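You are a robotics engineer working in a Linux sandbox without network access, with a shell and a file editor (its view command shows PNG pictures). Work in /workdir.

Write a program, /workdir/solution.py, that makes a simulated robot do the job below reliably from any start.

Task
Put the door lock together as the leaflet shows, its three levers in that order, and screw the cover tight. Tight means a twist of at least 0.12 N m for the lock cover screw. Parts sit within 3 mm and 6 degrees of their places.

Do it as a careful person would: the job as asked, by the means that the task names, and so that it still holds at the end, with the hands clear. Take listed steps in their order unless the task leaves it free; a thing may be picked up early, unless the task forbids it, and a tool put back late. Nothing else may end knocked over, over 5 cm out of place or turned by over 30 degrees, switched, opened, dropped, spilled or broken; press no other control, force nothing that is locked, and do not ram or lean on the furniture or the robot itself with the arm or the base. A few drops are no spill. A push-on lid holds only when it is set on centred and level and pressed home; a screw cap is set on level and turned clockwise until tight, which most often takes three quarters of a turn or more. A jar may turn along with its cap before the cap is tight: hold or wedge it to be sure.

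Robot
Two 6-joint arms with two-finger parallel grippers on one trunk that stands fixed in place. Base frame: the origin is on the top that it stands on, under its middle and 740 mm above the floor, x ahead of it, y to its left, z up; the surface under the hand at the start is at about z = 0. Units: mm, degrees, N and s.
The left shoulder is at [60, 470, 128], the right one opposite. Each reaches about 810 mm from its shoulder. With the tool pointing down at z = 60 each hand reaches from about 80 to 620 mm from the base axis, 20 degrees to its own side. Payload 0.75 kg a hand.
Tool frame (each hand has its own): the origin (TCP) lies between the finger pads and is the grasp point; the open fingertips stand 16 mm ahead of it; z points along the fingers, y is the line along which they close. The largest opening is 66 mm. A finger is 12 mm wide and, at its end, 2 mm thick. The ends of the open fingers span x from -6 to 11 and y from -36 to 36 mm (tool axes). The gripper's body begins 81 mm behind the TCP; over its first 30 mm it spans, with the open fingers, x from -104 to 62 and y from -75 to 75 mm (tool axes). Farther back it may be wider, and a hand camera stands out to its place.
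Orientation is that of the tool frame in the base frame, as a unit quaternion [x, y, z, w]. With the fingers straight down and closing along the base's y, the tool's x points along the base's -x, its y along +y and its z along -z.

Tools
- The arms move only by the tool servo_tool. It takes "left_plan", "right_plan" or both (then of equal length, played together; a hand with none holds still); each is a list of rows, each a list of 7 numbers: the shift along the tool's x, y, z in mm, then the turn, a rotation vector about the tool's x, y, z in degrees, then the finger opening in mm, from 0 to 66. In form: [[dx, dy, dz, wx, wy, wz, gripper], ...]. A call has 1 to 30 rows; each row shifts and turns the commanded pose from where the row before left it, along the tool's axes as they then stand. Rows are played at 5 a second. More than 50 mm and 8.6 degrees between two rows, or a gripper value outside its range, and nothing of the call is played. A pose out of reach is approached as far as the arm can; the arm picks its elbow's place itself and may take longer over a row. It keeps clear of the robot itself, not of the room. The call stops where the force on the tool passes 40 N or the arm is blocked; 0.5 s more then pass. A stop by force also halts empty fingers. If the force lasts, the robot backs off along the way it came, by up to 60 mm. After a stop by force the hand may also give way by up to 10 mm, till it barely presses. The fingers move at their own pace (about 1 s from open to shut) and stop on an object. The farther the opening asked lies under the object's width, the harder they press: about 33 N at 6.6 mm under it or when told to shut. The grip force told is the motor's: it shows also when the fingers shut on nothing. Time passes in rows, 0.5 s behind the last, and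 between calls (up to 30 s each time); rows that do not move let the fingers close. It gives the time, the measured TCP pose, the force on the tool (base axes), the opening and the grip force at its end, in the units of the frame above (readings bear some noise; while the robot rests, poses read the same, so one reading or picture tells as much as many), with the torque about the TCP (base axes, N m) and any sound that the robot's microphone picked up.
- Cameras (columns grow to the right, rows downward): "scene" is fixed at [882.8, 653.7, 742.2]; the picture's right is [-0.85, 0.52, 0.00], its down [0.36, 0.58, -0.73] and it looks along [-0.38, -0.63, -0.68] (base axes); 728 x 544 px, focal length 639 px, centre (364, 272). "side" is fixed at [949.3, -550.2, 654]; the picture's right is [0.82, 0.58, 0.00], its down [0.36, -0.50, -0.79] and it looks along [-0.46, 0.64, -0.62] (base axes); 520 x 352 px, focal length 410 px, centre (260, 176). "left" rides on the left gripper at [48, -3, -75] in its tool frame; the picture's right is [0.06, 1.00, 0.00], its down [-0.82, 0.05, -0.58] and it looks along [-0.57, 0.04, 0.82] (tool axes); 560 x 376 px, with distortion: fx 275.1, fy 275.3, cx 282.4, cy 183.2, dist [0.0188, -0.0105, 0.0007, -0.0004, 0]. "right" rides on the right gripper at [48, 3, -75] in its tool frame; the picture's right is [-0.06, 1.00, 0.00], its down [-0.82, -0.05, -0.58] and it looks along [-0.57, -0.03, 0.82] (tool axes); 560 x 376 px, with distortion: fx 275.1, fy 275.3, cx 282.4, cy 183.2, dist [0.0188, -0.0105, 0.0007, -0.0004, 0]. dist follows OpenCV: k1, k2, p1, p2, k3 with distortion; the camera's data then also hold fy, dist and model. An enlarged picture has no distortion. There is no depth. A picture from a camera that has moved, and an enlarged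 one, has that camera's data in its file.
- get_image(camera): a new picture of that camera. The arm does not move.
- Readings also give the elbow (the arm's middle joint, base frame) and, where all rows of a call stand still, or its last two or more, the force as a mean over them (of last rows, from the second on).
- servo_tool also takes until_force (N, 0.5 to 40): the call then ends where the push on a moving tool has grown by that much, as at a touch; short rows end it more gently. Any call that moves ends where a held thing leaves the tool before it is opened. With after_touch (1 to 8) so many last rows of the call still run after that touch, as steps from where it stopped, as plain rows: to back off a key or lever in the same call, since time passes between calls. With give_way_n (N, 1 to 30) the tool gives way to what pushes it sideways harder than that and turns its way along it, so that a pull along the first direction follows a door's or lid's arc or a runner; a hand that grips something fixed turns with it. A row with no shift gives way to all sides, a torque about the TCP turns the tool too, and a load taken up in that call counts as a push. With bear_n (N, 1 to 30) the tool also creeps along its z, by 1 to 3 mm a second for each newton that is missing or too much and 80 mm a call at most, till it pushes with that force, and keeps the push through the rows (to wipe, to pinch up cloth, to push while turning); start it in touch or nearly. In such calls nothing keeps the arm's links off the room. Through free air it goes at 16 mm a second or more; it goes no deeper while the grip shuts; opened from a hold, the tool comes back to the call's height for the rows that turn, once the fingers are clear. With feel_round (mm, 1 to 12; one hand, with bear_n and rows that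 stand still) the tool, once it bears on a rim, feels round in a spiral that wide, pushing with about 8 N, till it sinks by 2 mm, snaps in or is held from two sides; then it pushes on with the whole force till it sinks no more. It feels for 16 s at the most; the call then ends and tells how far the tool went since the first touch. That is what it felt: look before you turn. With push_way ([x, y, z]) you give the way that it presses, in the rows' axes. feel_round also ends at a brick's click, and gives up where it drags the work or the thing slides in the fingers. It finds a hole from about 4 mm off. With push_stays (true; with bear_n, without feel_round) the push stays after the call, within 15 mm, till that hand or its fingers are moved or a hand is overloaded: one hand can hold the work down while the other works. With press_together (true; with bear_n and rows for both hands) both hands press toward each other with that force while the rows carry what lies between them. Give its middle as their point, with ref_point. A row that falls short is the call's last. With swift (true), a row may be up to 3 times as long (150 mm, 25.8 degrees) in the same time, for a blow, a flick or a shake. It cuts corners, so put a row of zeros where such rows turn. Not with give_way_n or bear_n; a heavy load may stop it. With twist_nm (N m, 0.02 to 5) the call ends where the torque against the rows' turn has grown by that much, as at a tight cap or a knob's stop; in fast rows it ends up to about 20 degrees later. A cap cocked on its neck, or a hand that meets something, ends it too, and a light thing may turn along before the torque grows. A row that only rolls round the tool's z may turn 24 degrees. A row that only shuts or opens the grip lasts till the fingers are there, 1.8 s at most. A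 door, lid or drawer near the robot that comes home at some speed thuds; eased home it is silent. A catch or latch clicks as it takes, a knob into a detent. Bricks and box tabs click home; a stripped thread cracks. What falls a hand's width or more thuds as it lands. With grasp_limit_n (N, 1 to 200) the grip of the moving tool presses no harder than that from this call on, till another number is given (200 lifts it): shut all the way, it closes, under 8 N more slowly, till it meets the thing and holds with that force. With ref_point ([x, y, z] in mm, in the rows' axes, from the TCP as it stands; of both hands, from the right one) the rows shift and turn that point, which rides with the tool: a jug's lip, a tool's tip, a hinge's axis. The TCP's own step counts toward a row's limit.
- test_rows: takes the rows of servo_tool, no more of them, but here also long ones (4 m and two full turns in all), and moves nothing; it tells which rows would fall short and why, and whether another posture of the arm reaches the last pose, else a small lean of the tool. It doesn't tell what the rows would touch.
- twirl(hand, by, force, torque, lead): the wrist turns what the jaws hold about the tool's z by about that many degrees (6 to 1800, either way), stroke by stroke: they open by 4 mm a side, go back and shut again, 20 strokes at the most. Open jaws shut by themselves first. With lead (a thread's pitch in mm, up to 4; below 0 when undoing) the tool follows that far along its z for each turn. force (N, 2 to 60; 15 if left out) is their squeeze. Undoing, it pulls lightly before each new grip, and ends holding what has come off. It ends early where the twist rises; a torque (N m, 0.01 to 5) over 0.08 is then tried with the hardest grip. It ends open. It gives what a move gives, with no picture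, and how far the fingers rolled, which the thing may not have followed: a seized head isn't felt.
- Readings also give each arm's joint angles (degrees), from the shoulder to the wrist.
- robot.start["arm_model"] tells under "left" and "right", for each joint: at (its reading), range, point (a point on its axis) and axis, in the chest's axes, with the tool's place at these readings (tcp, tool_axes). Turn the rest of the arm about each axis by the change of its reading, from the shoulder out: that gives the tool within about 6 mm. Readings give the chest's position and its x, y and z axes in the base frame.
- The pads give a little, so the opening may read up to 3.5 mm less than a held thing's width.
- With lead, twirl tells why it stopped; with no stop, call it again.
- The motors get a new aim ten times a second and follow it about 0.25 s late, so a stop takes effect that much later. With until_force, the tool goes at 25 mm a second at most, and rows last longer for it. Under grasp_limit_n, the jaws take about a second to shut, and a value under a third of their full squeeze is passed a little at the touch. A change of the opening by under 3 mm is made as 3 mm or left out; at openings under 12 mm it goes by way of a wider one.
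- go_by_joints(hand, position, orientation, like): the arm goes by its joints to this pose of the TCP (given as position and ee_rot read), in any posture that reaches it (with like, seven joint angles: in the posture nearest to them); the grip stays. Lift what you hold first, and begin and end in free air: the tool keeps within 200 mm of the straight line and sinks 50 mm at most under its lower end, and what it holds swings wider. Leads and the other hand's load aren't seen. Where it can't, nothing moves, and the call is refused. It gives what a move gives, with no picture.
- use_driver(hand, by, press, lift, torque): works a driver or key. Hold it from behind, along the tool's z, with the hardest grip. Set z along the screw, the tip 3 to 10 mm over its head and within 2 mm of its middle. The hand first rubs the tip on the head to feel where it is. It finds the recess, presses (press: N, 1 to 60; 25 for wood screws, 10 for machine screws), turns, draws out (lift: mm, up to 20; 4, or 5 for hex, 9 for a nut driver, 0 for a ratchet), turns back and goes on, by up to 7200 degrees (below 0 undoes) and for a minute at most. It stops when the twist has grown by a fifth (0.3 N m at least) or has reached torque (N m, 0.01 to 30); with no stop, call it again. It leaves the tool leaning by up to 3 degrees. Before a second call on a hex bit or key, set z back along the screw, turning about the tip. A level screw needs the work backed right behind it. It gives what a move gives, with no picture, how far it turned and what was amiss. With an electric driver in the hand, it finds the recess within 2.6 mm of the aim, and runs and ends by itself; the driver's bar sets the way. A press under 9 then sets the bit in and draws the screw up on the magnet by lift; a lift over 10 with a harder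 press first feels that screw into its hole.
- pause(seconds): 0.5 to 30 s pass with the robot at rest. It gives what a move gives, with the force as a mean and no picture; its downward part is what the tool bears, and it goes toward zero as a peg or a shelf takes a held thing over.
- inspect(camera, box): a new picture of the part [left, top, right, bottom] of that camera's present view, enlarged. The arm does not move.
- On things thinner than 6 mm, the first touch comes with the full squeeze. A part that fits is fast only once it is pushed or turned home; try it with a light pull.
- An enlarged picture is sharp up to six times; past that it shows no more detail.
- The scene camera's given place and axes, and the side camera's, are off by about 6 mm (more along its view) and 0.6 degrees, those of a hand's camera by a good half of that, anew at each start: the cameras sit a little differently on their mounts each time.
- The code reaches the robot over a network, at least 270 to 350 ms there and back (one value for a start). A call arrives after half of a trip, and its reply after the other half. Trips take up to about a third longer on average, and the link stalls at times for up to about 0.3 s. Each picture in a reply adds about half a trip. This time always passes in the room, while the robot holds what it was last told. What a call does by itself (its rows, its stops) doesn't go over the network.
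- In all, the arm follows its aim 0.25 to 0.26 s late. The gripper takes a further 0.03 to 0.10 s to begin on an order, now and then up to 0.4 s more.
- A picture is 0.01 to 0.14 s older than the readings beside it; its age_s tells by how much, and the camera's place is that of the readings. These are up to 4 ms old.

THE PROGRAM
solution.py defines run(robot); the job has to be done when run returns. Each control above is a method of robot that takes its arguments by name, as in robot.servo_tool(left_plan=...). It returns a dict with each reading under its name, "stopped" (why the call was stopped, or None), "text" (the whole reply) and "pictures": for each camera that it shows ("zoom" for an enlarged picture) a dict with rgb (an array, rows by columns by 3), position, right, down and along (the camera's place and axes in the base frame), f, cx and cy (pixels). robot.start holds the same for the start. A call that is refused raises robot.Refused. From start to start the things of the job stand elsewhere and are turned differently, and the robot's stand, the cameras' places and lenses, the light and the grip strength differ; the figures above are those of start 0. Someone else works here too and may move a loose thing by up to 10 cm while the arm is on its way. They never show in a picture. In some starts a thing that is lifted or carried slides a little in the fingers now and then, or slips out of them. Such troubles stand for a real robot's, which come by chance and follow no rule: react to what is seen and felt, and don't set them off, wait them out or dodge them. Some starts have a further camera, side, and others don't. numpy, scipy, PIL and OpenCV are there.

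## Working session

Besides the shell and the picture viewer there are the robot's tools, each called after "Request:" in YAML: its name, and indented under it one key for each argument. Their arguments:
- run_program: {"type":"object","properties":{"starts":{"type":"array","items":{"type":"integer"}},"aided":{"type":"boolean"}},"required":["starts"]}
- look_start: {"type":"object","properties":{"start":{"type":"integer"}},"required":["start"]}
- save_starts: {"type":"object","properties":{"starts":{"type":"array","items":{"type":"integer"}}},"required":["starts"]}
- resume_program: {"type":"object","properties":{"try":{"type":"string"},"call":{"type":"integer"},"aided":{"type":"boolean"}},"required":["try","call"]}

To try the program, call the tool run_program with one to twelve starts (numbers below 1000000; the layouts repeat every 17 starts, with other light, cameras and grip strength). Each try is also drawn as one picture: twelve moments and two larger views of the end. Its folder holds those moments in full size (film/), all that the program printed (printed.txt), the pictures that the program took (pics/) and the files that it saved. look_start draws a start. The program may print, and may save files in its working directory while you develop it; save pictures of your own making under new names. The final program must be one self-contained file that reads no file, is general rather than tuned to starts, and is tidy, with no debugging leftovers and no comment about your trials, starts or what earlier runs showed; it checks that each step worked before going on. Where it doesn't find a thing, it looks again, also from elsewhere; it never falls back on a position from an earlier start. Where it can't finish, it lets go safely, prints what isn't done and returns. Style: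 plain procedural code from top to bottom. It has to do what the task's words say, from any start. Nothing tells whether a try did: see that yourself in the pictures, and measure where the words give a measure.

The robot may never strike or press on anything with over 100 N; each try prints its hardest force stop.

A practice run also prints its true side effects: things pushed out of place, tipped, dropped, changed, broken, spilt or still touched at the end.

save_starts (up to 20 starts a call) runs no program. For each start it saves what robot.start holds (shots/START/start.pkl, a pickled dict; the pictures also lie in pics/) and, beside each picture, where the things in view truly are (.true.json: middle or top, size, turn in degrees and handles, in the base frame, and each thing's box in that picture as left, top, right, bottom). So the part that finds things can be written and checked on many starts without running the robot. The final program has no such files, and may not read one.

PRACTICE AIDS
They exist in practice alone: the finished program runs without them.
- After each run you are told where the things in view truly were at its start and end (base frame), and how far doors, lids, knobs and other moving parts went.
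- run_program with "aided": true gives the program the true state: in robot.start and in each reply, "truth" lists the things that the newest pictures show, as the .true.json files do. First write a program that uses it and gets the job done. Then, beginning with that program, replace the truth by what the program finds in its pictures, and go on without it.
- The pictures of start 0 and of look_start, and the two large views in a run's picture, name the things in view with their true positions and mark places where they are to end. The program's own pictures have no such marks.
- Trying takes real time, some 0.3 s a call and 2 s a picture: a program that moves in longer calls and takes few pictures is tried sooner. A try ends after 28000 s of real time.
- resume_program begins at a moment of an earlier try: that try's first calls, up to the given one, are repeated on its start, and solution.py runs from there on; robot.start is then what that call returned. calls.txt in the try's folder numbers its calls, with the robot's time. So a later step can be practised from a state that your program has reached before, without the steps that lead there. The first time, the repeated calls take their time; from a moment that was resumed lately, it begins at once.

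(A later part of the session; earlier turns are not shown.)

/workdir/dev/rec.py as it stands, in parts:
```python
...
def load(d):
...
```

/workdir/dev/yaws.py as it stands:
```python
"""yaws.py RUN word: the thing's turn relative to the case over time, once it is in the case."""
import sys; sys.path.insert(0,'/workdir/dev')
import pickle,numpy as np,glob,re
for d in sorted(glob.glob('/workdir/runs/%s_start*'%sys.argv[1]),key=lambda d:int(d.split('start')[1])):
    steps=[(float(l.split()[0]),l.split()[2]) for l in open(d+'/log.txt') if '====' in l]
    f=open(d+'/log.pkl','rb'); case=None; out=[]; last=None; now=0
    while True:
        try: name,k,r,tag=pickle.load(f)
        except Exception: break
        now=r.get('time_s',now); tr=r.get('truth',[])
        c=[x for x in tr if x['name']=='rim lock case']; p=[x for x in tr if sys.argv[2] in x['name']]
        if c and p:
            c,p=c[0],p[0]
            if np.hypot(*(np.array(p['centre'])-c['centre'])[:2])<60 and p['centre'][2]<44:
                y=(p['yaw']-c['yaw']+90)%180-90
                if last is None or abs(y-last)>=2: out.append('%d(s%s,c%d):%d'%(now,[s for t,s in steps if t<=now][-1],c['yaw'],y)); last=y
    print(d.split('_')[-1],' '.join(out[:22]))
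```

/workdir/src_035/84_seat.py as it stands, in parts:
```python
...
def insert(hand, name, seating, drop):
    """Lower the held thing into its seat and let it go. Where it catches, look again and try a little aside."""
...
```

```bash
cd /workdir; cat src/80_grips.py; cat solution.py; cat dev/sum.sh dev/w.sh; cat dev/x.py
```

```text
# ---------------------------------------------------------------- ways to hold a thing, and its seat in the case


def pinches(points, spins, width, depths, leans=range(-50, 51, 10), cost=0.0):
    """Rows of (pose of the fingertips on the thing, its width there, cost); a deep grip is better than a shallow one."""
    return [(shift(*point) @ spin @ ry(lean) @ rz(flip) @ DOWN @ shift(0, 0, depth), width, cost + (max(depths) - depth) / 6)
            for point, spin, lean, flip, depth in itertools.product(points, spins, leans, (0, 180), depths)]


def around(axis, step=15):
    return [axis(a) for a in range(0, 360, step)]


ROUND = range(-180, 180, 10)
GRIPS = {
    "latch": pinches(dots((-12, -4, 6), 0, 4.6), around(rx, 180), 8.1, (-0.5, 1, 2.5), ROUND)
    + pinches(dots((-12, -4, 6), 0, 4.6), [rx(90), rx(-90)], 9.3, (0.5, 2)),
    "follower": pinches([(0, 0, 12)], around(rz), 16.1, (0, 2, 4))
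    + pinches([(0, 0, 7.8)], [rz(90)], 32, (1.5, 3), ROUND, 1.0) + pinches([(0, 0, 3)], [rx(180)], 14.1, (1.5,), cost=0.5)
    + pinches([(0, 0, 10.9)], [T @ ry(a) @ shift(-4.5, 0, 0) for T in around(rz) for a in (45, 55, 65, 80)], 16.1, (0.5,), [0], 1.0),
    "spring": pinches([(0, 0, 0)], around(rx, 10), 9.8, (1, 2.2)),
    "dead bolt": pinches(dots((-36, -33), 0, 9), [rx(0)], 21.8, (0, 1.5)) + pinches([(-52, 0, 7)], [rx(0)], 21.8, (0, 3), cost=0.8)
    + pinches([(-38, 0, 6.2)], around(rx, 180), 21.8, (0, 3), ROUND, 0.6) + pinches([(-38, 0, 6.2)], [rx(90), rx(-90)], 12.5, (0, 4)),
    **dict.fromkeys(LEVERS, [grip for x, cost in ((-17, 0), (-21, 0.2), (-4, 2)) for depths, more in (((2.5, 3.5), 0), ((0.2, 1.1), 1.5))
                             for grip in pinches([(x, 0, 1.5)], around(rx, 180), 20.2, depths, ROUND, cost + more)]
                    + pinches([(5, 0, 1.5)], [rx(90), rx(-90)], 3, (0, 3))),
    "cover": pinches([(2, 2, 9)], around(rz), 22.2, (0, 2, 4)),
    **dict.fromkeys(SCREWS, pinches([(0, 0, 11.8)], around(rz, 10), 9, (0.7, 1.7, 2.7), range(0, 121, 8))
                    + pinches([(0, 0, 4.3)], around(rz, 10), 4.7, (1.3,), (64, 76, 88, 100, 125, 140, 155), 0.5)
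                    + pinches([(0, 0, 7)], [T @ rx(-76) for T in around(rz, 10)], 15, (2.4,), (-15, 0, 15), 1.0)),
    "driver": [(T @ shift(TIP[0, 3], 0, 0), *rest) for T, *rest in pinches([(0, 0, 72)], around(rz, 180), 32.2, (8,), [0])]
    + pinches([(0, 0, 72)], around(rz), 33.3, (4,), range(20, 91, 10), 1.0),
    "case": pinches(dots((-58, -30, 0, 30, 58), (-45.5, 45.5), 40), [rz(0)], 3, (4, 7), range(-40, 41, 10))
    + pinches(dots(71.5, (-30, 0, 30), 40), [rz(90)], 3, (4, 7), range(-40, 41, 10))}
GRIPS = {name: tuple(map(np.array, zip(*rows))) for name, rows in GRIPS.items()}

# The driver works when held from behind, and may lean by a few degrees.
FROM_BEHIND = np.where(np.arange(len(GRIPS["driver"][0])) < 4, 0, np.inf)
HAFT, TILT = GRIPS["driver"][0][0], 5.0

PARTS = ["latch", "follower", "spring", "dead bolt", *LEVERS, "cover", *SCREWS]
SEATS = {"latch": shift(-32.8, 27, FLOOR + 0.7), "follower": shift(2, 2, FLOOR) @ rz(45.5), "spring": shift(36.7, 27.1, FLOOR + 4.9),
         "dead bolt": shift(-26, -26, FLOOR), **{name: shift(-5, -26, FLOOR + 3 + 3 * k) for k, name in enumerate(LEVERS)},
         "cover": shift(0, 0, WALL + 0.2), **{name: shift(x, y, 41) for name, (x, y) in zip(SCREWS, SCREW_HOLES)},
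         "driver": shift(60, 75, 9.5) @ rz(90)}
BASES = {**dict.fromkeys(PARTS, "case"), "driver": "tool board"}
ALIKE = {"follower": around(rz, 180), "spring": [a @ b for a in around(rz, 180) for b in around(rx, 10)],
         **dict.fromkeys(SCREWS + ["driver"], around(rz, 10))}
# The ways in which a part can shift in its seat.
PLAY = {**dict.fromkeys(["latch", "dead bolt"], [shift(x, 0, 0) for x in (-2, 0, 3)]), "follower": [rz(a) for a in (-8, 0, 10)],
        "spring": [np.eye(4), shift(0, 0, 5) @ ry(24), shift(0, 0, 5) @ ry(-24)],
        **dict.fromkeys(LEVERS, [shift(25, 0, 0) @ rz(a) @ shift(-25, 0, 0) for a in (-3.5, 0, 3.5)])}
# How high above its seat a part may be let go, and by how much it may be rolled on its way in.
DROPS = {"spring": (2.5, 3.5, 4.5), "dead bolt": (0, 1.5, 3, 4.5), **dict(zip(LEVERS, ((5, 6.5, 8), (2, 3.5, 5), (2, 3, 4))))}
ROLLS = {"latch": (0, -4, 4), "dead bolt": (0, -4, 4), **dict.fromkeys(LEVERS, (0, -5, 5))}


def rough_grips(name):
    """Level pinches across a thing just as it lies, for when none of its proper grips can be had."""
    T, rows = place(name), []
    skin, middle = apply(T, MODELS[name]["skin"]), apply(T, GRIPS[name][0][:, :3, 3].mean(0))
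    for yaw, aside, height in itertools.product(range(0, 180, 15), (0, -3, 3), (0.8, 3, 6, 9, 12)):
        base = shift(*middle[:2], skin[:, 2].min() + height) @ rz(yaw) @ shift(aside, 0, 0)
        x, y, z = apply(inv(base), skin).T
        held = (np.abs(x) < 7) & (z > 0)
        across = y[held]
        if len(across) and np.ptp(across) < 45 and z[held].max() > min(height, 4):
            spins = [inv(T) @ base @ shift(0, (across.min() + across.max()) / 2, 0) @ ry(lean) @ shift(0, 0, abs(lean) / 12)
                     for lean in (0, -15, 15, -30, 30)]
            rows += pinches([(0, 0, 0)], spins, np.ptp(across), (0,), [0], np.ptp(across) / 4 + abs(aside) / 4 + height / 4)
    return tuple(map(np.array, zip(*rows)))


def slant(T):
    """The cost of a hand that leans, above all sideways or with its camera low."""
    lean, side = np.degrees(np.arccos((-T[..., 2, 2]).clip(-1, 1))), np.degrees(np.arcsin(np.abs(T[..., 2, 1]).clip(0, 1)))
    return np.where(lean < 58, (lean / 40) ** 3 + np.minimum((side / 7) ** 2, side / 12) + T[..., 2, 0].clip(None, 0) ** 2, np.inf)


def relief(points):
    """The height of what stands on the bench around these points, the case and the leaflet apart."""
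    heights = np.zeros((400, 250), np.uint8)
    bodies = [apply(place(name), body) for name in things() if not set(chain(name)) & {"case", "leaflet", *HANDS}
              for body in MODELS[name]["bodies"]]
    for body in sorted(bodies, key=lambda body: body[:, 2].max()):
        cv2.fillConvexPoly(heights, cv2.convexHull((body[:, :2] / 4 + (0, 200)).round().astype(np.int32)), body[:, 2].max())
    cells = np.nan_to_num(points[..., :2] / 4 + (0, 200)).round().astype(int).clip(0, (249, 399))
    return cv2.dilate(heights, np.ones((7, 7)))[cells[..., 1], cells[..., 0]]


def body_room(T):
    """The gap between the corners of the gripper's body and the bench, the leaflet or the things that stand about."""
    points = np.vstack([BODY, fence(83, 75, -97) - (25, 0, 0)]) @ np.swapaxes(T[..., :3, :3], -1, -2) + T[..., None, :3, 3]
    gaps = points[..., 2] - (relief(points) - 10.0).clip(0)
    if "leaflet" in state:
        gaps = np.minimum(gaps, -depth_in(MODELS["leaflet"]["solids"], apply(inv(place("leaflet")), points)))
    return gaps.min(-1)


def effort(hand, T):
    """The cost of holding the hand at T, or at each pose of a stack."""
    hard = strain(hand, T)
    return np.where((hard < 0.85) & (body_room(T) > 12), 4 * hard ** 2, np.inf) + slant(T) + brushing(hand, wrist_of(T))


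def seatings(name):
    """The poses, in its base's frame, in which a thing may be brought to its seat."""
    return np.array([SEATS[name] @ rx(roll) @ alike for roll in ROLLS.get(name, [0]) for alike in ALIKE.get(name, [np.eye(4)])])


def around_seat(name):
    """A thing's base with the parts that go in before it, in the base's frame."""
    before = PARTS[:PARTS.index(name)] if name in PARTS else []
    return [(MODELS[other], SEATS.get(other, np.eye(4)), radius_of(other)) for other in [BASES[name]] + before]


def drop_for(name, seating, grip, width):
    """How high above its seat a part in this grip is best let go, and the cost of the fingers' want of room there."""
    scene, choices = around_seat(name), []
    for drop in DROPS.get(name, [0]):
        free = room(gripper(round(width + 1.5)), shift(0, 0, drop) @ seating @ grip, scene, 2.5)
        choices.append((tightness(free) + drop / 8, drop))
        if free >= 2.5:
            break
    return min(choices)


def tightness(free, wanted=2.5):
    return np.inf if free < 0.1 else max(wanted - free, 0) ** 2 / 4


@functools.cache
def seatable(name):
    """Rows of (grip, pose of the fingertips in the base's frame, cost) that bring a thing to its seat."""
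    poses, widths, _ = GRIPS[name]
    known, out = {}, []
    for seating in seatings(name):
        tips = seating @ poses
        for k in np.flatnonzero((tips[:, 2, 2] < -0.55) & (np.abs(tips[:, 2, 1]) < 0.088)):
            key = tuple(tips[k].round(1).flat)
            if key not in known:
                cost, drop = drop_for(name, seating, poses[k], widths[k]) if fits_between(name, poses[k], widths[k]) else (np.inf, 0)
                known[key] = shift(0, 0, drop) @ tips[k], cost
            if known[key][1] < np.inf:
                out.append((k, *known[key]))
    return tuple(map(np.array, zip(*out)))


def fits_between(name, pose, width):
    """Whether the fingers touch the thing only where they are meant to."""
    return name == "spring" or apart(fingers(round(width + 1, 1)), pose, MODELS[name], np.eye(4), 1) > 0
import sys,os; sys.path.insert(0,'/workdir/dev')
from x import *
def run(robot):
    if int(os.getcwd().split('start')[-1]) in (194,197,200,203): del robot.start['pictures']['side']
    go(robot)
#!/bin/bash
# sum.sh run : one line per step, with troubles
for d in /workdir/runs/$1*; do echo "## $(basename $d)"; grep -E '====|!! (fit_part|fit_screw|recover|survey|check_inside|drive|bring_in)|GAVE|CRASH|LOCATE|PUT DOWN|REVIEW.*False|DRAGGED|DRIVE' $d/log.txt | awk '!(/!!/ && $1==p){print} {p=(/!!/?$1:"")}' | sed -e 's/np.float64//g; s/  */ /g; s/\.0\([],]\)/\1/g; s/fitting the //; s/==== /=/; s/ real [0-9]*$//; s/^ *//; s/^\([0-9]*\)\.[0-9]/\1/' | cut -c1-${2:-70} | tr '\n' '|'; echo; done
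#!/bin/bash
# w.sh run t0 t1 [drop-pattern] [width]: compact log between two times
awk -v a=$2 -v b=$3 '$1+0>=a && $1+0<=b' /workdir/runs/$1/log.txt | grep -v -E "search|saw |settle True|CHECK|${4:-zzzz}" | sed -e 's/np.float64//g; s/np.int64//g; s/  */ /g; s/\[ /[/g; s/ \]/]/g; s/\(\.[0-9]\)[0-9]*/\1/g; s/\.0\([], ]\)/\1/g; s/observe //; s/^ //; s/^\([0-9]*\)\.[0-9]/\1/' | cut -c1-${5:-130}
"""Development only: the source pieces plus logging helpers, for experiments run as solution.py."""
import sys; sys.path.insert(0,'/workdir/dev')
from load import *
import time,pickle,traceback
LOG=None
def log(*a):
    global LOG
    if LOG is None: LOG=open('log.txt','w')
    print('%6.1f'%(now['reading']['time_s'] if 'reading' in now else 0),*[np.round(x,2) if isinstance(x,(float,np.ndarray)) else x for x in a],file=LOG,flush=True)
NAMES={'rim lock case':'case','latch bolt':'latch','latch spring':'spring','spindle follower':'follower','dead bolt':'dead bolt','brass lock lever':'brass lever','blued lock lever':'blued lever','copper lock lever':'copper lever','lock cover':'cover','lock leaflet':'leaflet','short screwdriver':'driver','lock cover board':'tool board','lock parts board':'parts board','lock cover screw':'screw'}
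def flat_of(T): return np.r_[T[:3,3],heading(T[:3,0]),angle(T[:3,2],UP)]
shots=[0]
def snap(view,names,tag=''):
    im=draw(view,[(MODELS[n],place(n)) for n in names if n in state],1)
    shots[0]+=1; cv2.putText(im,'%d %s'%(shots[0],tag),(4,16),0,.5,(255,255,0),1); Image.fromarray(im).save('v%03d.jpg'%shots[0],quality=88)
_accept=accept; __all__=None; del __all__
def accept(name,view,T,info):
    step=gap(place(name),T); s=_accept(name,view,T,info)
    log('  saw',name,view['camera'],'step',step,'surprise %.0f'%s,'support %.2f'%support(MODELS[name],place(name),view,neighbours(name))[0]); return s
import load as _l; _l.accept=accept
def seed(robot):
    """Park, calibrate, and take the furniture from the truth."""
    wake(robot)
    for h in HANDS: park(h); calibrate_fingers(h)
    truth=list(robot.start['truth'])
    for cam in robot.start['pictures']:
        if cam not in HANDS: truth+=[t for t in robot.get_image(camera=cam)['truth'] if t['name'] not in [u['name'] for u in truth]]
    for t in truth:
        if NAMES.get(t['name']) in FURNITURE: believe(NAMES[t['name']],truth_pose(t),(2,2,.2,.05,.05,1))
        if NAMES.get(t['name'])=='driver': believe('driver',shift(*t['centre'][:2],12)@rz(t['yaw']+95),(5,5,2,2,2,5))
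    for cam in robot.start['pictures']:
        if cam in HANDS: continue
        for n in FURNITURE[:3]:
            if n in state: observe(n,zoom(cam,corners_of(n),20),.35)
    return truth
def tell(h,tag=''):
    r=now['reading']; log(tag,h,tip(h)[:3,3],'F',np.array(r[h+'_contact_force']),'M',np.array(r[h+'_wrist_torque']),'w',r[h+'_gripper_width'],r[h+'_grasp_force'],r['stopped'])
def traced(fn,fmt):
    """Replace a source function by one that logs its result."""
    f=getattr(_l,fn)
    def g(*a,**k):
        r=f(*a,**k); fmt(r,*a,**k); return r
    setattr(_l,fn,g); globals()[fn]=g
traced('search',lambda r,name,view,point,att: log('    search',name,view['camera'],point[:2].round(),len(att),'score %.2f'%r[0],flat_of(r[1])))
def tile(view,name,tag=''):
    im=cv2.resize(draw(view,[(MODELS[name],place(name))],2,crop=30),(280,210),interpolation=cv2.INTER_AREA); cv2.putText(im,tag,(3,12),0,.4,(255,255,0),1); return im
def wrapped(fn,before=None,after=None):
    f=getattr(_l,fn)
    def g(*a,**k):
        if before: before(*a,**k)
        try: r=f(*a,**k)
        except Trouble as e: log('!!',fn,e); raise
        except Exception as e:
            if not hasattr(e,'told'): e.told=1; log('!! CRASH',fn,traceback.format_exc()[-900:])
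            raise
        if after: after(r,*a,**k)
        return r
    setattr(_l,fn,g); globals()[fn]=g
TILES=[]
def keep(view,names,tag='',size=(400,270)):
    im=draw(view,[(MODELS[n],place(n)) for n in names if n in state],1) if 0 else view['rgb'].copy()
    for i,n in enumerate(names):
        if n in state: im=draw(view,[(MODELS[n],place(n))],1,neighbours(n),im)
    shots[0]+=1; cv2.putText(im,'%d %s'%(shots[0],tag),(4,18),0,.65,(255,255,0),2); Image.fromarray(im).save('v%03d.jpg'%shots[0],quality=85); return shots[0]
def _obs(r,name,view,*a,**k):
    n=keep(view,[name],name+(' ok' if r else ' NO')); log('  observe #%d'%n,name,view['camera'],r,'' if r else 'share %.2f len %d'%tuple(now['last'][:2]))
wrapped('match',after=lambda r,*a,**k: now.__setitem__('last',r))
wrapped('observe',after=_obs)
wrapped('enter',after=lambda r,name,view,*a: log('ENTER #%d'%keep(view,[name],'enter '+name),name,view['camera'],flat_of(place(name))))
_calls=[0]
wrapped('send',after=lambda r,*a,**k: _calls.__setitem__(0,_calls[0]+1))
wrapped('settle',before=lambda *a,**k: now.__setitem__('c0',_calls[0]),after=lambda r,hand,T,*a,**k: log('  settle',r,'calls',_calls[0]-now['c0'],gap(tip(hand),T)))
wrapped('grasp',after=lambda r,hand,*a: tell(hand,'  grasp'))
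wrapped('best_grip',after=lambda r,hand,name,G,*a,**k: len(a)<2 and log('best_grip',hand,name,'ROUGH'*(G is not GRIPS[name]),float(r['cost']),*(('w',r['width'],r['opening'],'lean %.0f'%angle((place(name)@r['pose'])[:3,2],-UP),r['pose'][:3,3]) if 'pose' in r else ())))
def seat_err(name):
    return min((gap(SEATS[name]@a,inv(place(BASES[name]))@place(name)) for a in ALIKE.get(name,[np.eye(4)])),key=lambda g:norm(g[3:]))
def _play(r,hand,path,*a,**k):
    if now.get('insink') and load_of(hand): log('     sink',now['insink'],seat_err(now['insink']),'F',np.array(r[hand+'_contact_force']),true_seat(now['insink']))
wrapped('play',after=_play)
wrapped('sink',before=lambda hand,*a: now.__setitem__('insink',load_of(hand)),after=lambda r,*a: now.pop('insink'))
wrapped('slide_case',after=lambda r,step,pivot: log('   drag step',step[[0,1,5]],'case',flat_of(place('case'))[[0,1,3]],'F',np.array(now['reading'][now['hand']+'_contact_force'])))
wrapped('drag_case',before=lambda hand,handle,k,route: (now.__setitem__('hand',hand),log('DRAG',hand,handle,flat_of(place('case'))[[0,1,3]],'->',flat_of(route[-1])[[0,1,3]],len(route))),after=lambda r,*a: log('DRAGGED',flat_of(place('case'))[[0,1,3]]))
wrapped('seat_plan',after=lambda r,hand,name,*a: log('seat_plan',name,'cost %.2f drop %.1f lean %.0f'%(r[0],r[2],angle((r[1]@inv(state[name]))[:3,2],-UP))))
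wrapped('put_plan',after=lambda r,hand,name,*a: log('put_plan',name,'cost %.2f'%r[0],r[1] is not None and flat_of(r[1])))
wrapped('put_down',before=lambda hand,name,T: log('PUT DOWN',name,flat_of(T)))
wrapped('look_at_seat',after=lambda r,hand,name: log('  at seat',name,seat_err(name),true_seat(name)))
wrapped('review',after=lambda r,hand,name: log('REVIEW',name,seated(name),seat_err(name)))
wrapped('locate',before=lambda name: (name not in state or name in now['missed']) and log('LOCATE',name,now['missed'].get(name)))
wrapped('rake',before=lambda hand,name: log('RAKE',name,flat_of(place(name)),true_of(name)))
wrapped('draw_out',before=lambda hand: now.__setitem__('z0',tip(hand)[2,3]),after=lambda r,hand: log('  drawn out',tip(hand)[2,3]-now['z0']))
for _n in ('examine','fit_part','recover','survey','fit_screw','bring_in','run_down','tighten_screws','stow_driver','withdraw'): wrapped(_n)
TABLES=('state','slots','carrier','shoulder','joints','opening','command','bias','doubt')
def checkpoint(tag):
    n=now['robot'].n
    pickle.dump(({k:v for k,v in now.items() if k!='robot'},{t:getattr(_l,t) for t in TABLES},n),open('cp_%s.pkl'%tag.replace(' ','_'),'wb')); log('CHECKPOINT',tag,'call',n,'cpu %.0f'%time.process_time())
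def restore(robot,run,tag):
    a,b,n=pickle.load(open('/workdir/runs/%s/cp_%s.pkl'%(run,tag),'rb')); now.update({'home':set(),'fumbles':{},'hemmed':set(),**a},robot=robot); robot.n=n
    for t in TABLES: getattr(_l,t).update(b[t])
def true_of(name):
    """The truth's entry nearest to the believed place of a thing."""
    c=apply(place(name),MIDDLES[name]); ts=[t for t in now['reading'].get('truth',[]) if NAMES.get(t['name'])==name.split()[-1] or NAMES.get(t['name'])==name]
    t=min(ts,key=lambda t:norm(t['centre']-c),default=None)
    return t and (t['centre'],t['yaw'],t['tilt'])
def true_seat(name):
    """The true middle of a thing relative to its seat, in the base's frame."""
    a,b=true_of(name),true_of(BASES[name])
    return a and b and ('TRUE',(apply(inv(shift(*b[0][:2],0)@rz(b[1])),a[0])-apply(SEATS[name],MIDDLES[name])).round(1).tolist(),'tilt',a[2])
wrapped('turn_wrist',after=lambda r,hand,d: d>0 and log('  stroke',int(d),'w',now['reading'][hand+'_gripper_width'],'z %.1f'%tip(hand)[2,3],[true_of(s) for s in SCREWS if s in state and carrier[s]=='case'],true_of('case')))
def _drive(r,hand,screw): log('DRIVE',screw,'twist %.2f'%r,now.pop('tw'),true_of(screw),true_of('case'))
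wrapped('drive',before=lambda hand,screw: (now.update(tw=[],sc=screw),log('drive from',true_of(screw),true_of('case'),'standing %.1f'%standing(screw))),after=_drive)
wrapped('send',after=lambda r,hand,*a,**k: 'tw' in now and tip(hand)[2,3]<116 and now['tw'].append((round(r[hand+'_wrist_torque'][2]*100),round(r[hand+'_contact_force'][2]),*(place('driver')[:3,3]-hole_of(now['sc'],4.1)).round(1).tolist())))
def _inside(r,*a):
    for n in PARTS[:7]: log('INSIDE',n,true_seat(n),(true_of(n) and true_of('case') and wrap(true_of(n)[1]-true_of('case')[1])))
wrapped('check_inside',after=_inside)
def go(robot,run=None,first=0,last=99,prepare=None):
    """The whole job with checkpoints; or its rest from the checkpoint before step `first` of an earlier run."""
    robot=rec.Rec(robot); t0=time.time()
    if run: restore(robot,run,str(first))
    else: wake(robot)
    if prepare:
        take_reading(robot.start)
        for h in HANDS: lose_track(h); opening[h]=width_of(h)
        prepare()
    try:
        for k,(title,step,*arguments) in enumerate(STEPS):
            if not first<=k<last: continue
            log('====',k,title,'real %.0f'%(time.time()-t0)); checkpoint(str(k))
            reason=persist(getattr(_l,step.__name__) if step.__name__!='g' else step,*arguments)
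            if reason: log('GAVE UP',title,reason); print('GAVE UP',title,reason); break
        log('==== END',persist(withdraw,tries=4),'real %.0f'%(time.time()-t0),'cpu %.0f'%time.process_time())
    except Exception:
        log('CRASH',traceback.format_exc()); print('CRASH',traceback.format_exc()[-300:])
```

```bash
cd /workdir; python dev/yaws.py 035 follower | cut -c1-260
```

```text
start188 301(s2,c94):46 307(s2,c94):48 957(s9,c-165):41
start193 335(s2,c77):45 779(s8,c122):43 818(s8,c160):27 892(s8,c-180):46 1580(s10,c177):53
start194 379(s2,c88):46 531(s3,c0):48
start195 295(s2,c100):46
start196 301(s2,c175):45 626(s8,c174):47
start197 364(s2,c6):45 633(s6,c5):47
start198 412(s2,c-2):45 788(s8,c33):47 801(s8,c62):45 943(s9,c90):47
start199 264(s2,c14):45
start200 687(s2,c-2):45
start201 311(s2,c90):44 375(s3,c90):46
start202 322(s2,c2):46 685(s8,c44):37 764(s8,c91):46 1305(s9,c-112):51 1338(s9,c-85):45 1368(s9,c-74):47 1431(s9,c-70):43 1464(s9,c-68):37
start203 368(s2,c13):46 1273(s10,c86):48
```

```bash
cd /workdir; cat dev/ed.py | head -40; cat > /tmp/drv.py <<'E'
import sys,glob,pickle,json; sys.path.insert(0,'/workdir/dev')
import rec, numpy as np
for d in sorted(glob.glob('/workdir/runs/035_start*'))[:12]:
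    try: L=rec.load(d)
    except Exception as e: print(d,e); continue
    out=[];last=None
    for name,kw,r,tag in L:
        if not isinstance(r,dict): continue
        ts={t['name']:t for t in r.get('truth',[])}
        t=ts.get('short screwdriver'); b=ts.get('lock cover board')
        if t and b:
            last=(round(r.get('time_s',0) or 0),np.round(t['centre'],0).tolist(),round(t['yaw']-b['yaw']),t['tilt'],t.get('size'))
            if not out: out.append(last)
    print(d[-3:],out[0] if out else None,last)
E
python /tmp/drv.py; python - <<'E'
import json
for s in (0,1,2):
    for t in json.load(open('/workdir/shots/%d/pics/000_scene.true.json'%s)):
        if 'driver' in t['name'] or 'cover board' in t['name']: print(t)
E
```

```text
def sub(p,a,b):
    p='/workdir/'+p; s=open(p).read(); assert s.count(a)==1,(p,a,s.count(a)); open(p,'w').write(s.replace(a,b))
def block(p,a,b,new):
    p='/workdir/'+p; s=open(p).read(); i=s.index(a); j=s.index(b,i+1) if b else len(s); open(p,'w').write(s[:i]+new+s[j:])
def fn(p,name,new):
    """Replace a top-level function."""
    import re
    p='/workdir/'+p; s=open(p).read(); i=s.index('def %s('%name); m=re.search(r'\n\n\n+(?=\S)',s[i:]); j=i+m.start() if m else len(s)
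    if new.strip(): open(p,'w').write(s[:i]+new.strip('\n')+(s[j:] if m else '\n'))
    else: open(p,'w').write(s[:i]+(s[i+m.end():] if m else ''))
188 (0, [392.0, 279.0, 57.0], -174, 83, [95.0, 36.0, 33.0]) (1636, [392.0, 287.0, 57.0], -187, 83, [95.0, 36.0, 33.0])
193 (0, [401.0, 341.0, 57.0], -175, 83, [95.0, 36.0, 33.0]) (1787, [400.0, 355.0, 57.0], -199, 83, [95.0, 36.0, 33.0])
194 (0, [397.0, 308.0, 57.0], -175, 83, [95.0, 36.0, 33.0]) (1962, [395.0, 344.0, 57.0], -190, 83, [95.0, 36.0, 33.0])
195 (0, [408.0, 416.0, 57.0], -175, 83, [95.0, 36.0, 33.0]) (1376, [407.0, 415.0, 57.0], -205, 83, [95.0, 36.0, 33.0])
196 (0, [430.0, 335.0, 57.0], -174, 83, [95.0, 36.0, 33.0]) (1438, [426.0, 335.0, 57.0], -205, 83, [95.0, 36.0, 33.0])
197 (0, [389.0, 356.0, 57.0], -175, 83, [95.0, 36.0, 33.0]) (2340, [389.0, 366.0, 57.0], -175, 83, [95.0, 36.0, 33.0])
198 (0, [380.0, 339.0, 57.0], -175, 83, [95.0, 36.0, 33.0]) (1769, [381.0, 335.0, 57.0], -197, 85, [95.0, 36.0, 33.0])
199 (0, [391.0, 325.0, 57.0], -174, 83, [95.0, 36.0, 33.0]) (1255, [394.0, 324.0, 57.0], -204, 83, [95.0, 36.0, 33.0])
200 (0, [386.0, 369.0, 57.0], -175, 83, [95.0, 36.0, 33.0]) (1748, [384.0, 370.0, 57.0], -190, 83, [95.0, 36.0, 33.0])
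201 (0, [403.0, 433.0, 57.0], -175, 83, [95.0, 36.0, 33.0]) (1547, [402.0, 434.0, 57.0], -205, 83, [95.0, 36.0, 33.0])
202 (0, [402.0, 351.0, 57.0], -175, 83, [95.0, 36.0, 33.0]) (2176, [405.0, 388.0, 57.0], -174, 83, [95.0, 36.0, 33.0])
203 (0, [421.0, 347.0, 57.0], -175, 83, [95.0, 36.0, 33.0]) (1576, [418.0, 348.0, 57.0], -206, 83, [95.0, 36.0, 33.0])Traceback (most recent call last):
  File "<stdin>", line 4, in <module>
TypeError: string indices must be integers, not 'str'
```

```bash
cd /workdir; cat > /tmp/drv.py <<'E'
import sys,glob,pickle,json; sys.path.insert(0,'/workdir/dev')
import rec, numpy as np
from scipy.spatial.transform import Rotation as Ro
for d in sys.argv[1:]:
    L=rec.load('/workdir/runs/'+d)
    last=None; R=None; out=[]
    for name,kw,r,tag in L:
        if not isinstance(r,dict): continue
        if 'left_ee_rot' in r: R=r
        if name!='inspect': continue
        ts={t['name']:t for t in r.get('truth',[])}
        t=ts.get('short screwdriver')
        if t and R:
            M=Ro.from_quat(R['left_ee_rot']).as_matrix(); hy=np.degrees(np.arctan2(M[1,1],M[0,1]))
            cur=(round(t['centre'][2]),t['yaw'],t['tilt'],round(hy),round((t['yaw']-hy+180)%360-180),round(R['left_gripper_width'],1))
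            if (last is None or cur[:3]!=last[:3]) : out.append('%d:%s'%(R['time_s'],cur))
            last=cur
    print(d,' '.join(out).replace(', ',','))
E
python /tmp/drv.py 035_start195 035_start200; grep -n -A12 '"driver"' src/30_models.py | head -40; grep -h -E "best_grip left driver" -A12 runs/035_start195/log.txt | grep -E "best_grip|grasp|saw" | cut -c1-170 | head
```

```text
035_start195 5:(57,-86.0,83,90,-176,66.1) 1249:(116,-84.0,83,102,174,30.6) 1258:(125,-84.0,82,110,166,30.6) 1266:(109,-80.0,84,111,169,30.6) 1297:(124,-75.0,83,119,166,30.4) 1297:(124,-74.0,83,119,167,30.4) 1305:(109,-70.0,84,120,170,30.4) 1337:(109,-86.0,84,91,-177,30.4) 1340:(95,-103.0,83,91,166,30.4) 1358:(57,-111.0,83,92,157,30.4) 1358:(57,-112.0,83,92,156,30.4) 1366:(57,-116.0,83,91,153,65.5)
035_start200 5:(57,-92.0,83,90,178,65.9) 1619:(114,-90.0,83,89,-179,30.5) 1627:(124,-82.0,83,96,-178,30.2) 1633:(108,-83.0,84,96,-179,30.2) 1633:(109,-83.0,84,96,-179,30.2) 1669:(123,-60.0,84,106,-166,30.2) 1669:(123,-59.0,84,106,-165,30.2) 1673:(108,-69.0,84,106,-175,30.2) 1673:(108,-70.0,84,106,-176,30.2) 1708:(110,-101.0,84,73,-174,30.0) 1710:(98,-107.0,83,72,-179,30.0) 1710:(97,-108.0,83,72,-180,30.0) 1731:(57,-106.0,83,71,-177,30.0) 1738:(57,-107.0,83,71,-178,65.9)
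154:          "dead bolt": bolt_shape(), "cover": cover_shape(), "driver": driver_shape(), "leaflet": leaflet_shape(),
155-          "parts board": parts_board_shape(), "tool board": tool_board_shape(),
156-          **dict(zip(LEVERS, map(lever_shape, GATES))), **dict.fromkeys(SCREWS, screw_shape())}
157-LONG_COIL = spring_shape(13)
158-MIDDLES = {name: (model["corners"].min(0) + model["corners"].max(0)) / 2 for name, model in MODELS.items()}
159-SIZES = {name: norm(model["corners"] - MIDDLES[name], axis=1).max() for name, model in MODELS.items()}
160-
161-
162-def dots(xs, ys, z):
163-    return np.array([(x, y, z) for x in np.atleast_1d(xs) for y in np.atleast_1d(ys)], float)
164-
165-
166-def fence(x, y, z):
--
175:    "driver": [("brass", dots((-4, 4), (-4, 4), 92)), ("grey", dots((-4, 4), (-4, 4), 70)), ("brass", dots((-4, 4), 0, 47))],
176-    "cover": [("brass", dots((-4, 8), (-4, 8), 14)), ("grey", fence(64, 38, 2.4))],
177-    "latch": [("brass", dots(np.arange(-45, 52, 8), 0, 6)), ("not brass", dots((-15, 10, 35), (-16, 16), 5))],
178-    "dead bolt": [("brass", dots((-52, -37), (-6, 0, 6), 8)), ("grey", dots((-14, -4, 14, 24, 54), (-6, 6), 3))],
179-    "follower": [("brass", np.vstack([dots((-11, -5, 5, 11), 0, 8), dots(0, (-5, 5), 8)])), ("not brass", fence(21, 19, 8))],
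180-    "spring": [("steel", dots((-10, -5, 0, 5, 10), 0, 0))],
181-    **dict.fromkeys(SCREWS, [("steel", np.vstack([dots(0, 0, z) for z in (1, 3, 5, 7, 9)] + [dots((-2, 2), (-2, 2), 12)]))]),
182-    **{name: [(colour, np.vstack([dots((-28, -24, 7, 12, 17), (-4, 4), 1.5), dots((-11, -7), (-7, 7, -gate or 5), 1.5)])),
183-              ("not " + colour, np.vstack([dots((-20, 0, 20), (-17, 17), 1.5), dots((-11, -7), gate, 1.5)]))]
184-       for name, colour, gate in zip(LEVERS, ("brass", "blue", "copper"), GATES)}}
185-
186-
187-def tilts(rolls, pitches=(0,)):
--
200:    "driver": ([rx(98) @ rz(spin) for spin in (0, 90)], tilts((70, 85, 110, 125, 180))),
201-    **dict.fromkeys(FURNITURE, (tilts([0]),))}
1231.8 best_grip left driver  0.0 w 32.2 47 lean 0 [ 3.5 -0.  64. ]
1239.6   saw driver left step [ 2.45  0.68 -0.76 -0.02 -0.5  10.2 ] surprise 13 support 0.71
1241.9   saw driver left step [ 1.35 -0.61  0.44 -0.2  -0.29  0.26] surprise 3 support 0.77
1246.7   grasp left [405.09 419.14  72.73] F [0.8 0.  6.1] M [0.05 0.09 0.02] w 30.6 29.5 None
1249.2   saw driver left step [ 0.02  0.4  -0.51 -0.26 -0.26  1.11] surprise 0 support 0.75
1258.2   saw driver left step [-0.03 -0.12 -0.27 -0.11  0.08  0.25] surprise 0 support 0.73
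```

```bash
cd /workdir; for d in runs/035_start*; do grep -h -E "best_grip left driver" -A14 $d/log.txt | grep -E "saw driver" | head -3 | sed -e 's/.*step \[//; s/\] surprise.*//' | awk '{printf "%s ", $6} END {print ""}'; done; grep -n -A8 "def driver_shape" src/30_models.py
```

```text
10.14 0.28 0.46 
9.49 -1.12 0.38 
11.51 -0.57 1.48 
10.2 0.26 1.11 
8.03 1.07 1.6 

9.8 0.86 1.15 
9.09 0.96 1.43 
10.33 0.2 0.49 
10.9 0.54 0.75 

10. 0.7 1.56 
88:def driver_shape():
89-    grip = [(13.3, 54.7), (16.6, 64.6), (17.2, 76), (17.2, 88), (15.7, 91), (12, 93.3), (6, 94.6), (1, 95)]
90-    bodies = [np.array([(x, y, z) for r, z in rings for x, y in oval(r)])
91-              for rings in (grip, [(12.8, 43.7), (14.1, 45.2), (13.3, 54.7)])]
92-    return shape(bodies + [lathe(0, 0, (0.6, 0), (3, 5), (3, 45))], [rim(oval(17.3), 87.5)], spacing=1)
93-
94-
95-def board_shape(bodies, rims):
96-    """Both boards have one outline, so what stands on them counts for more."""
```

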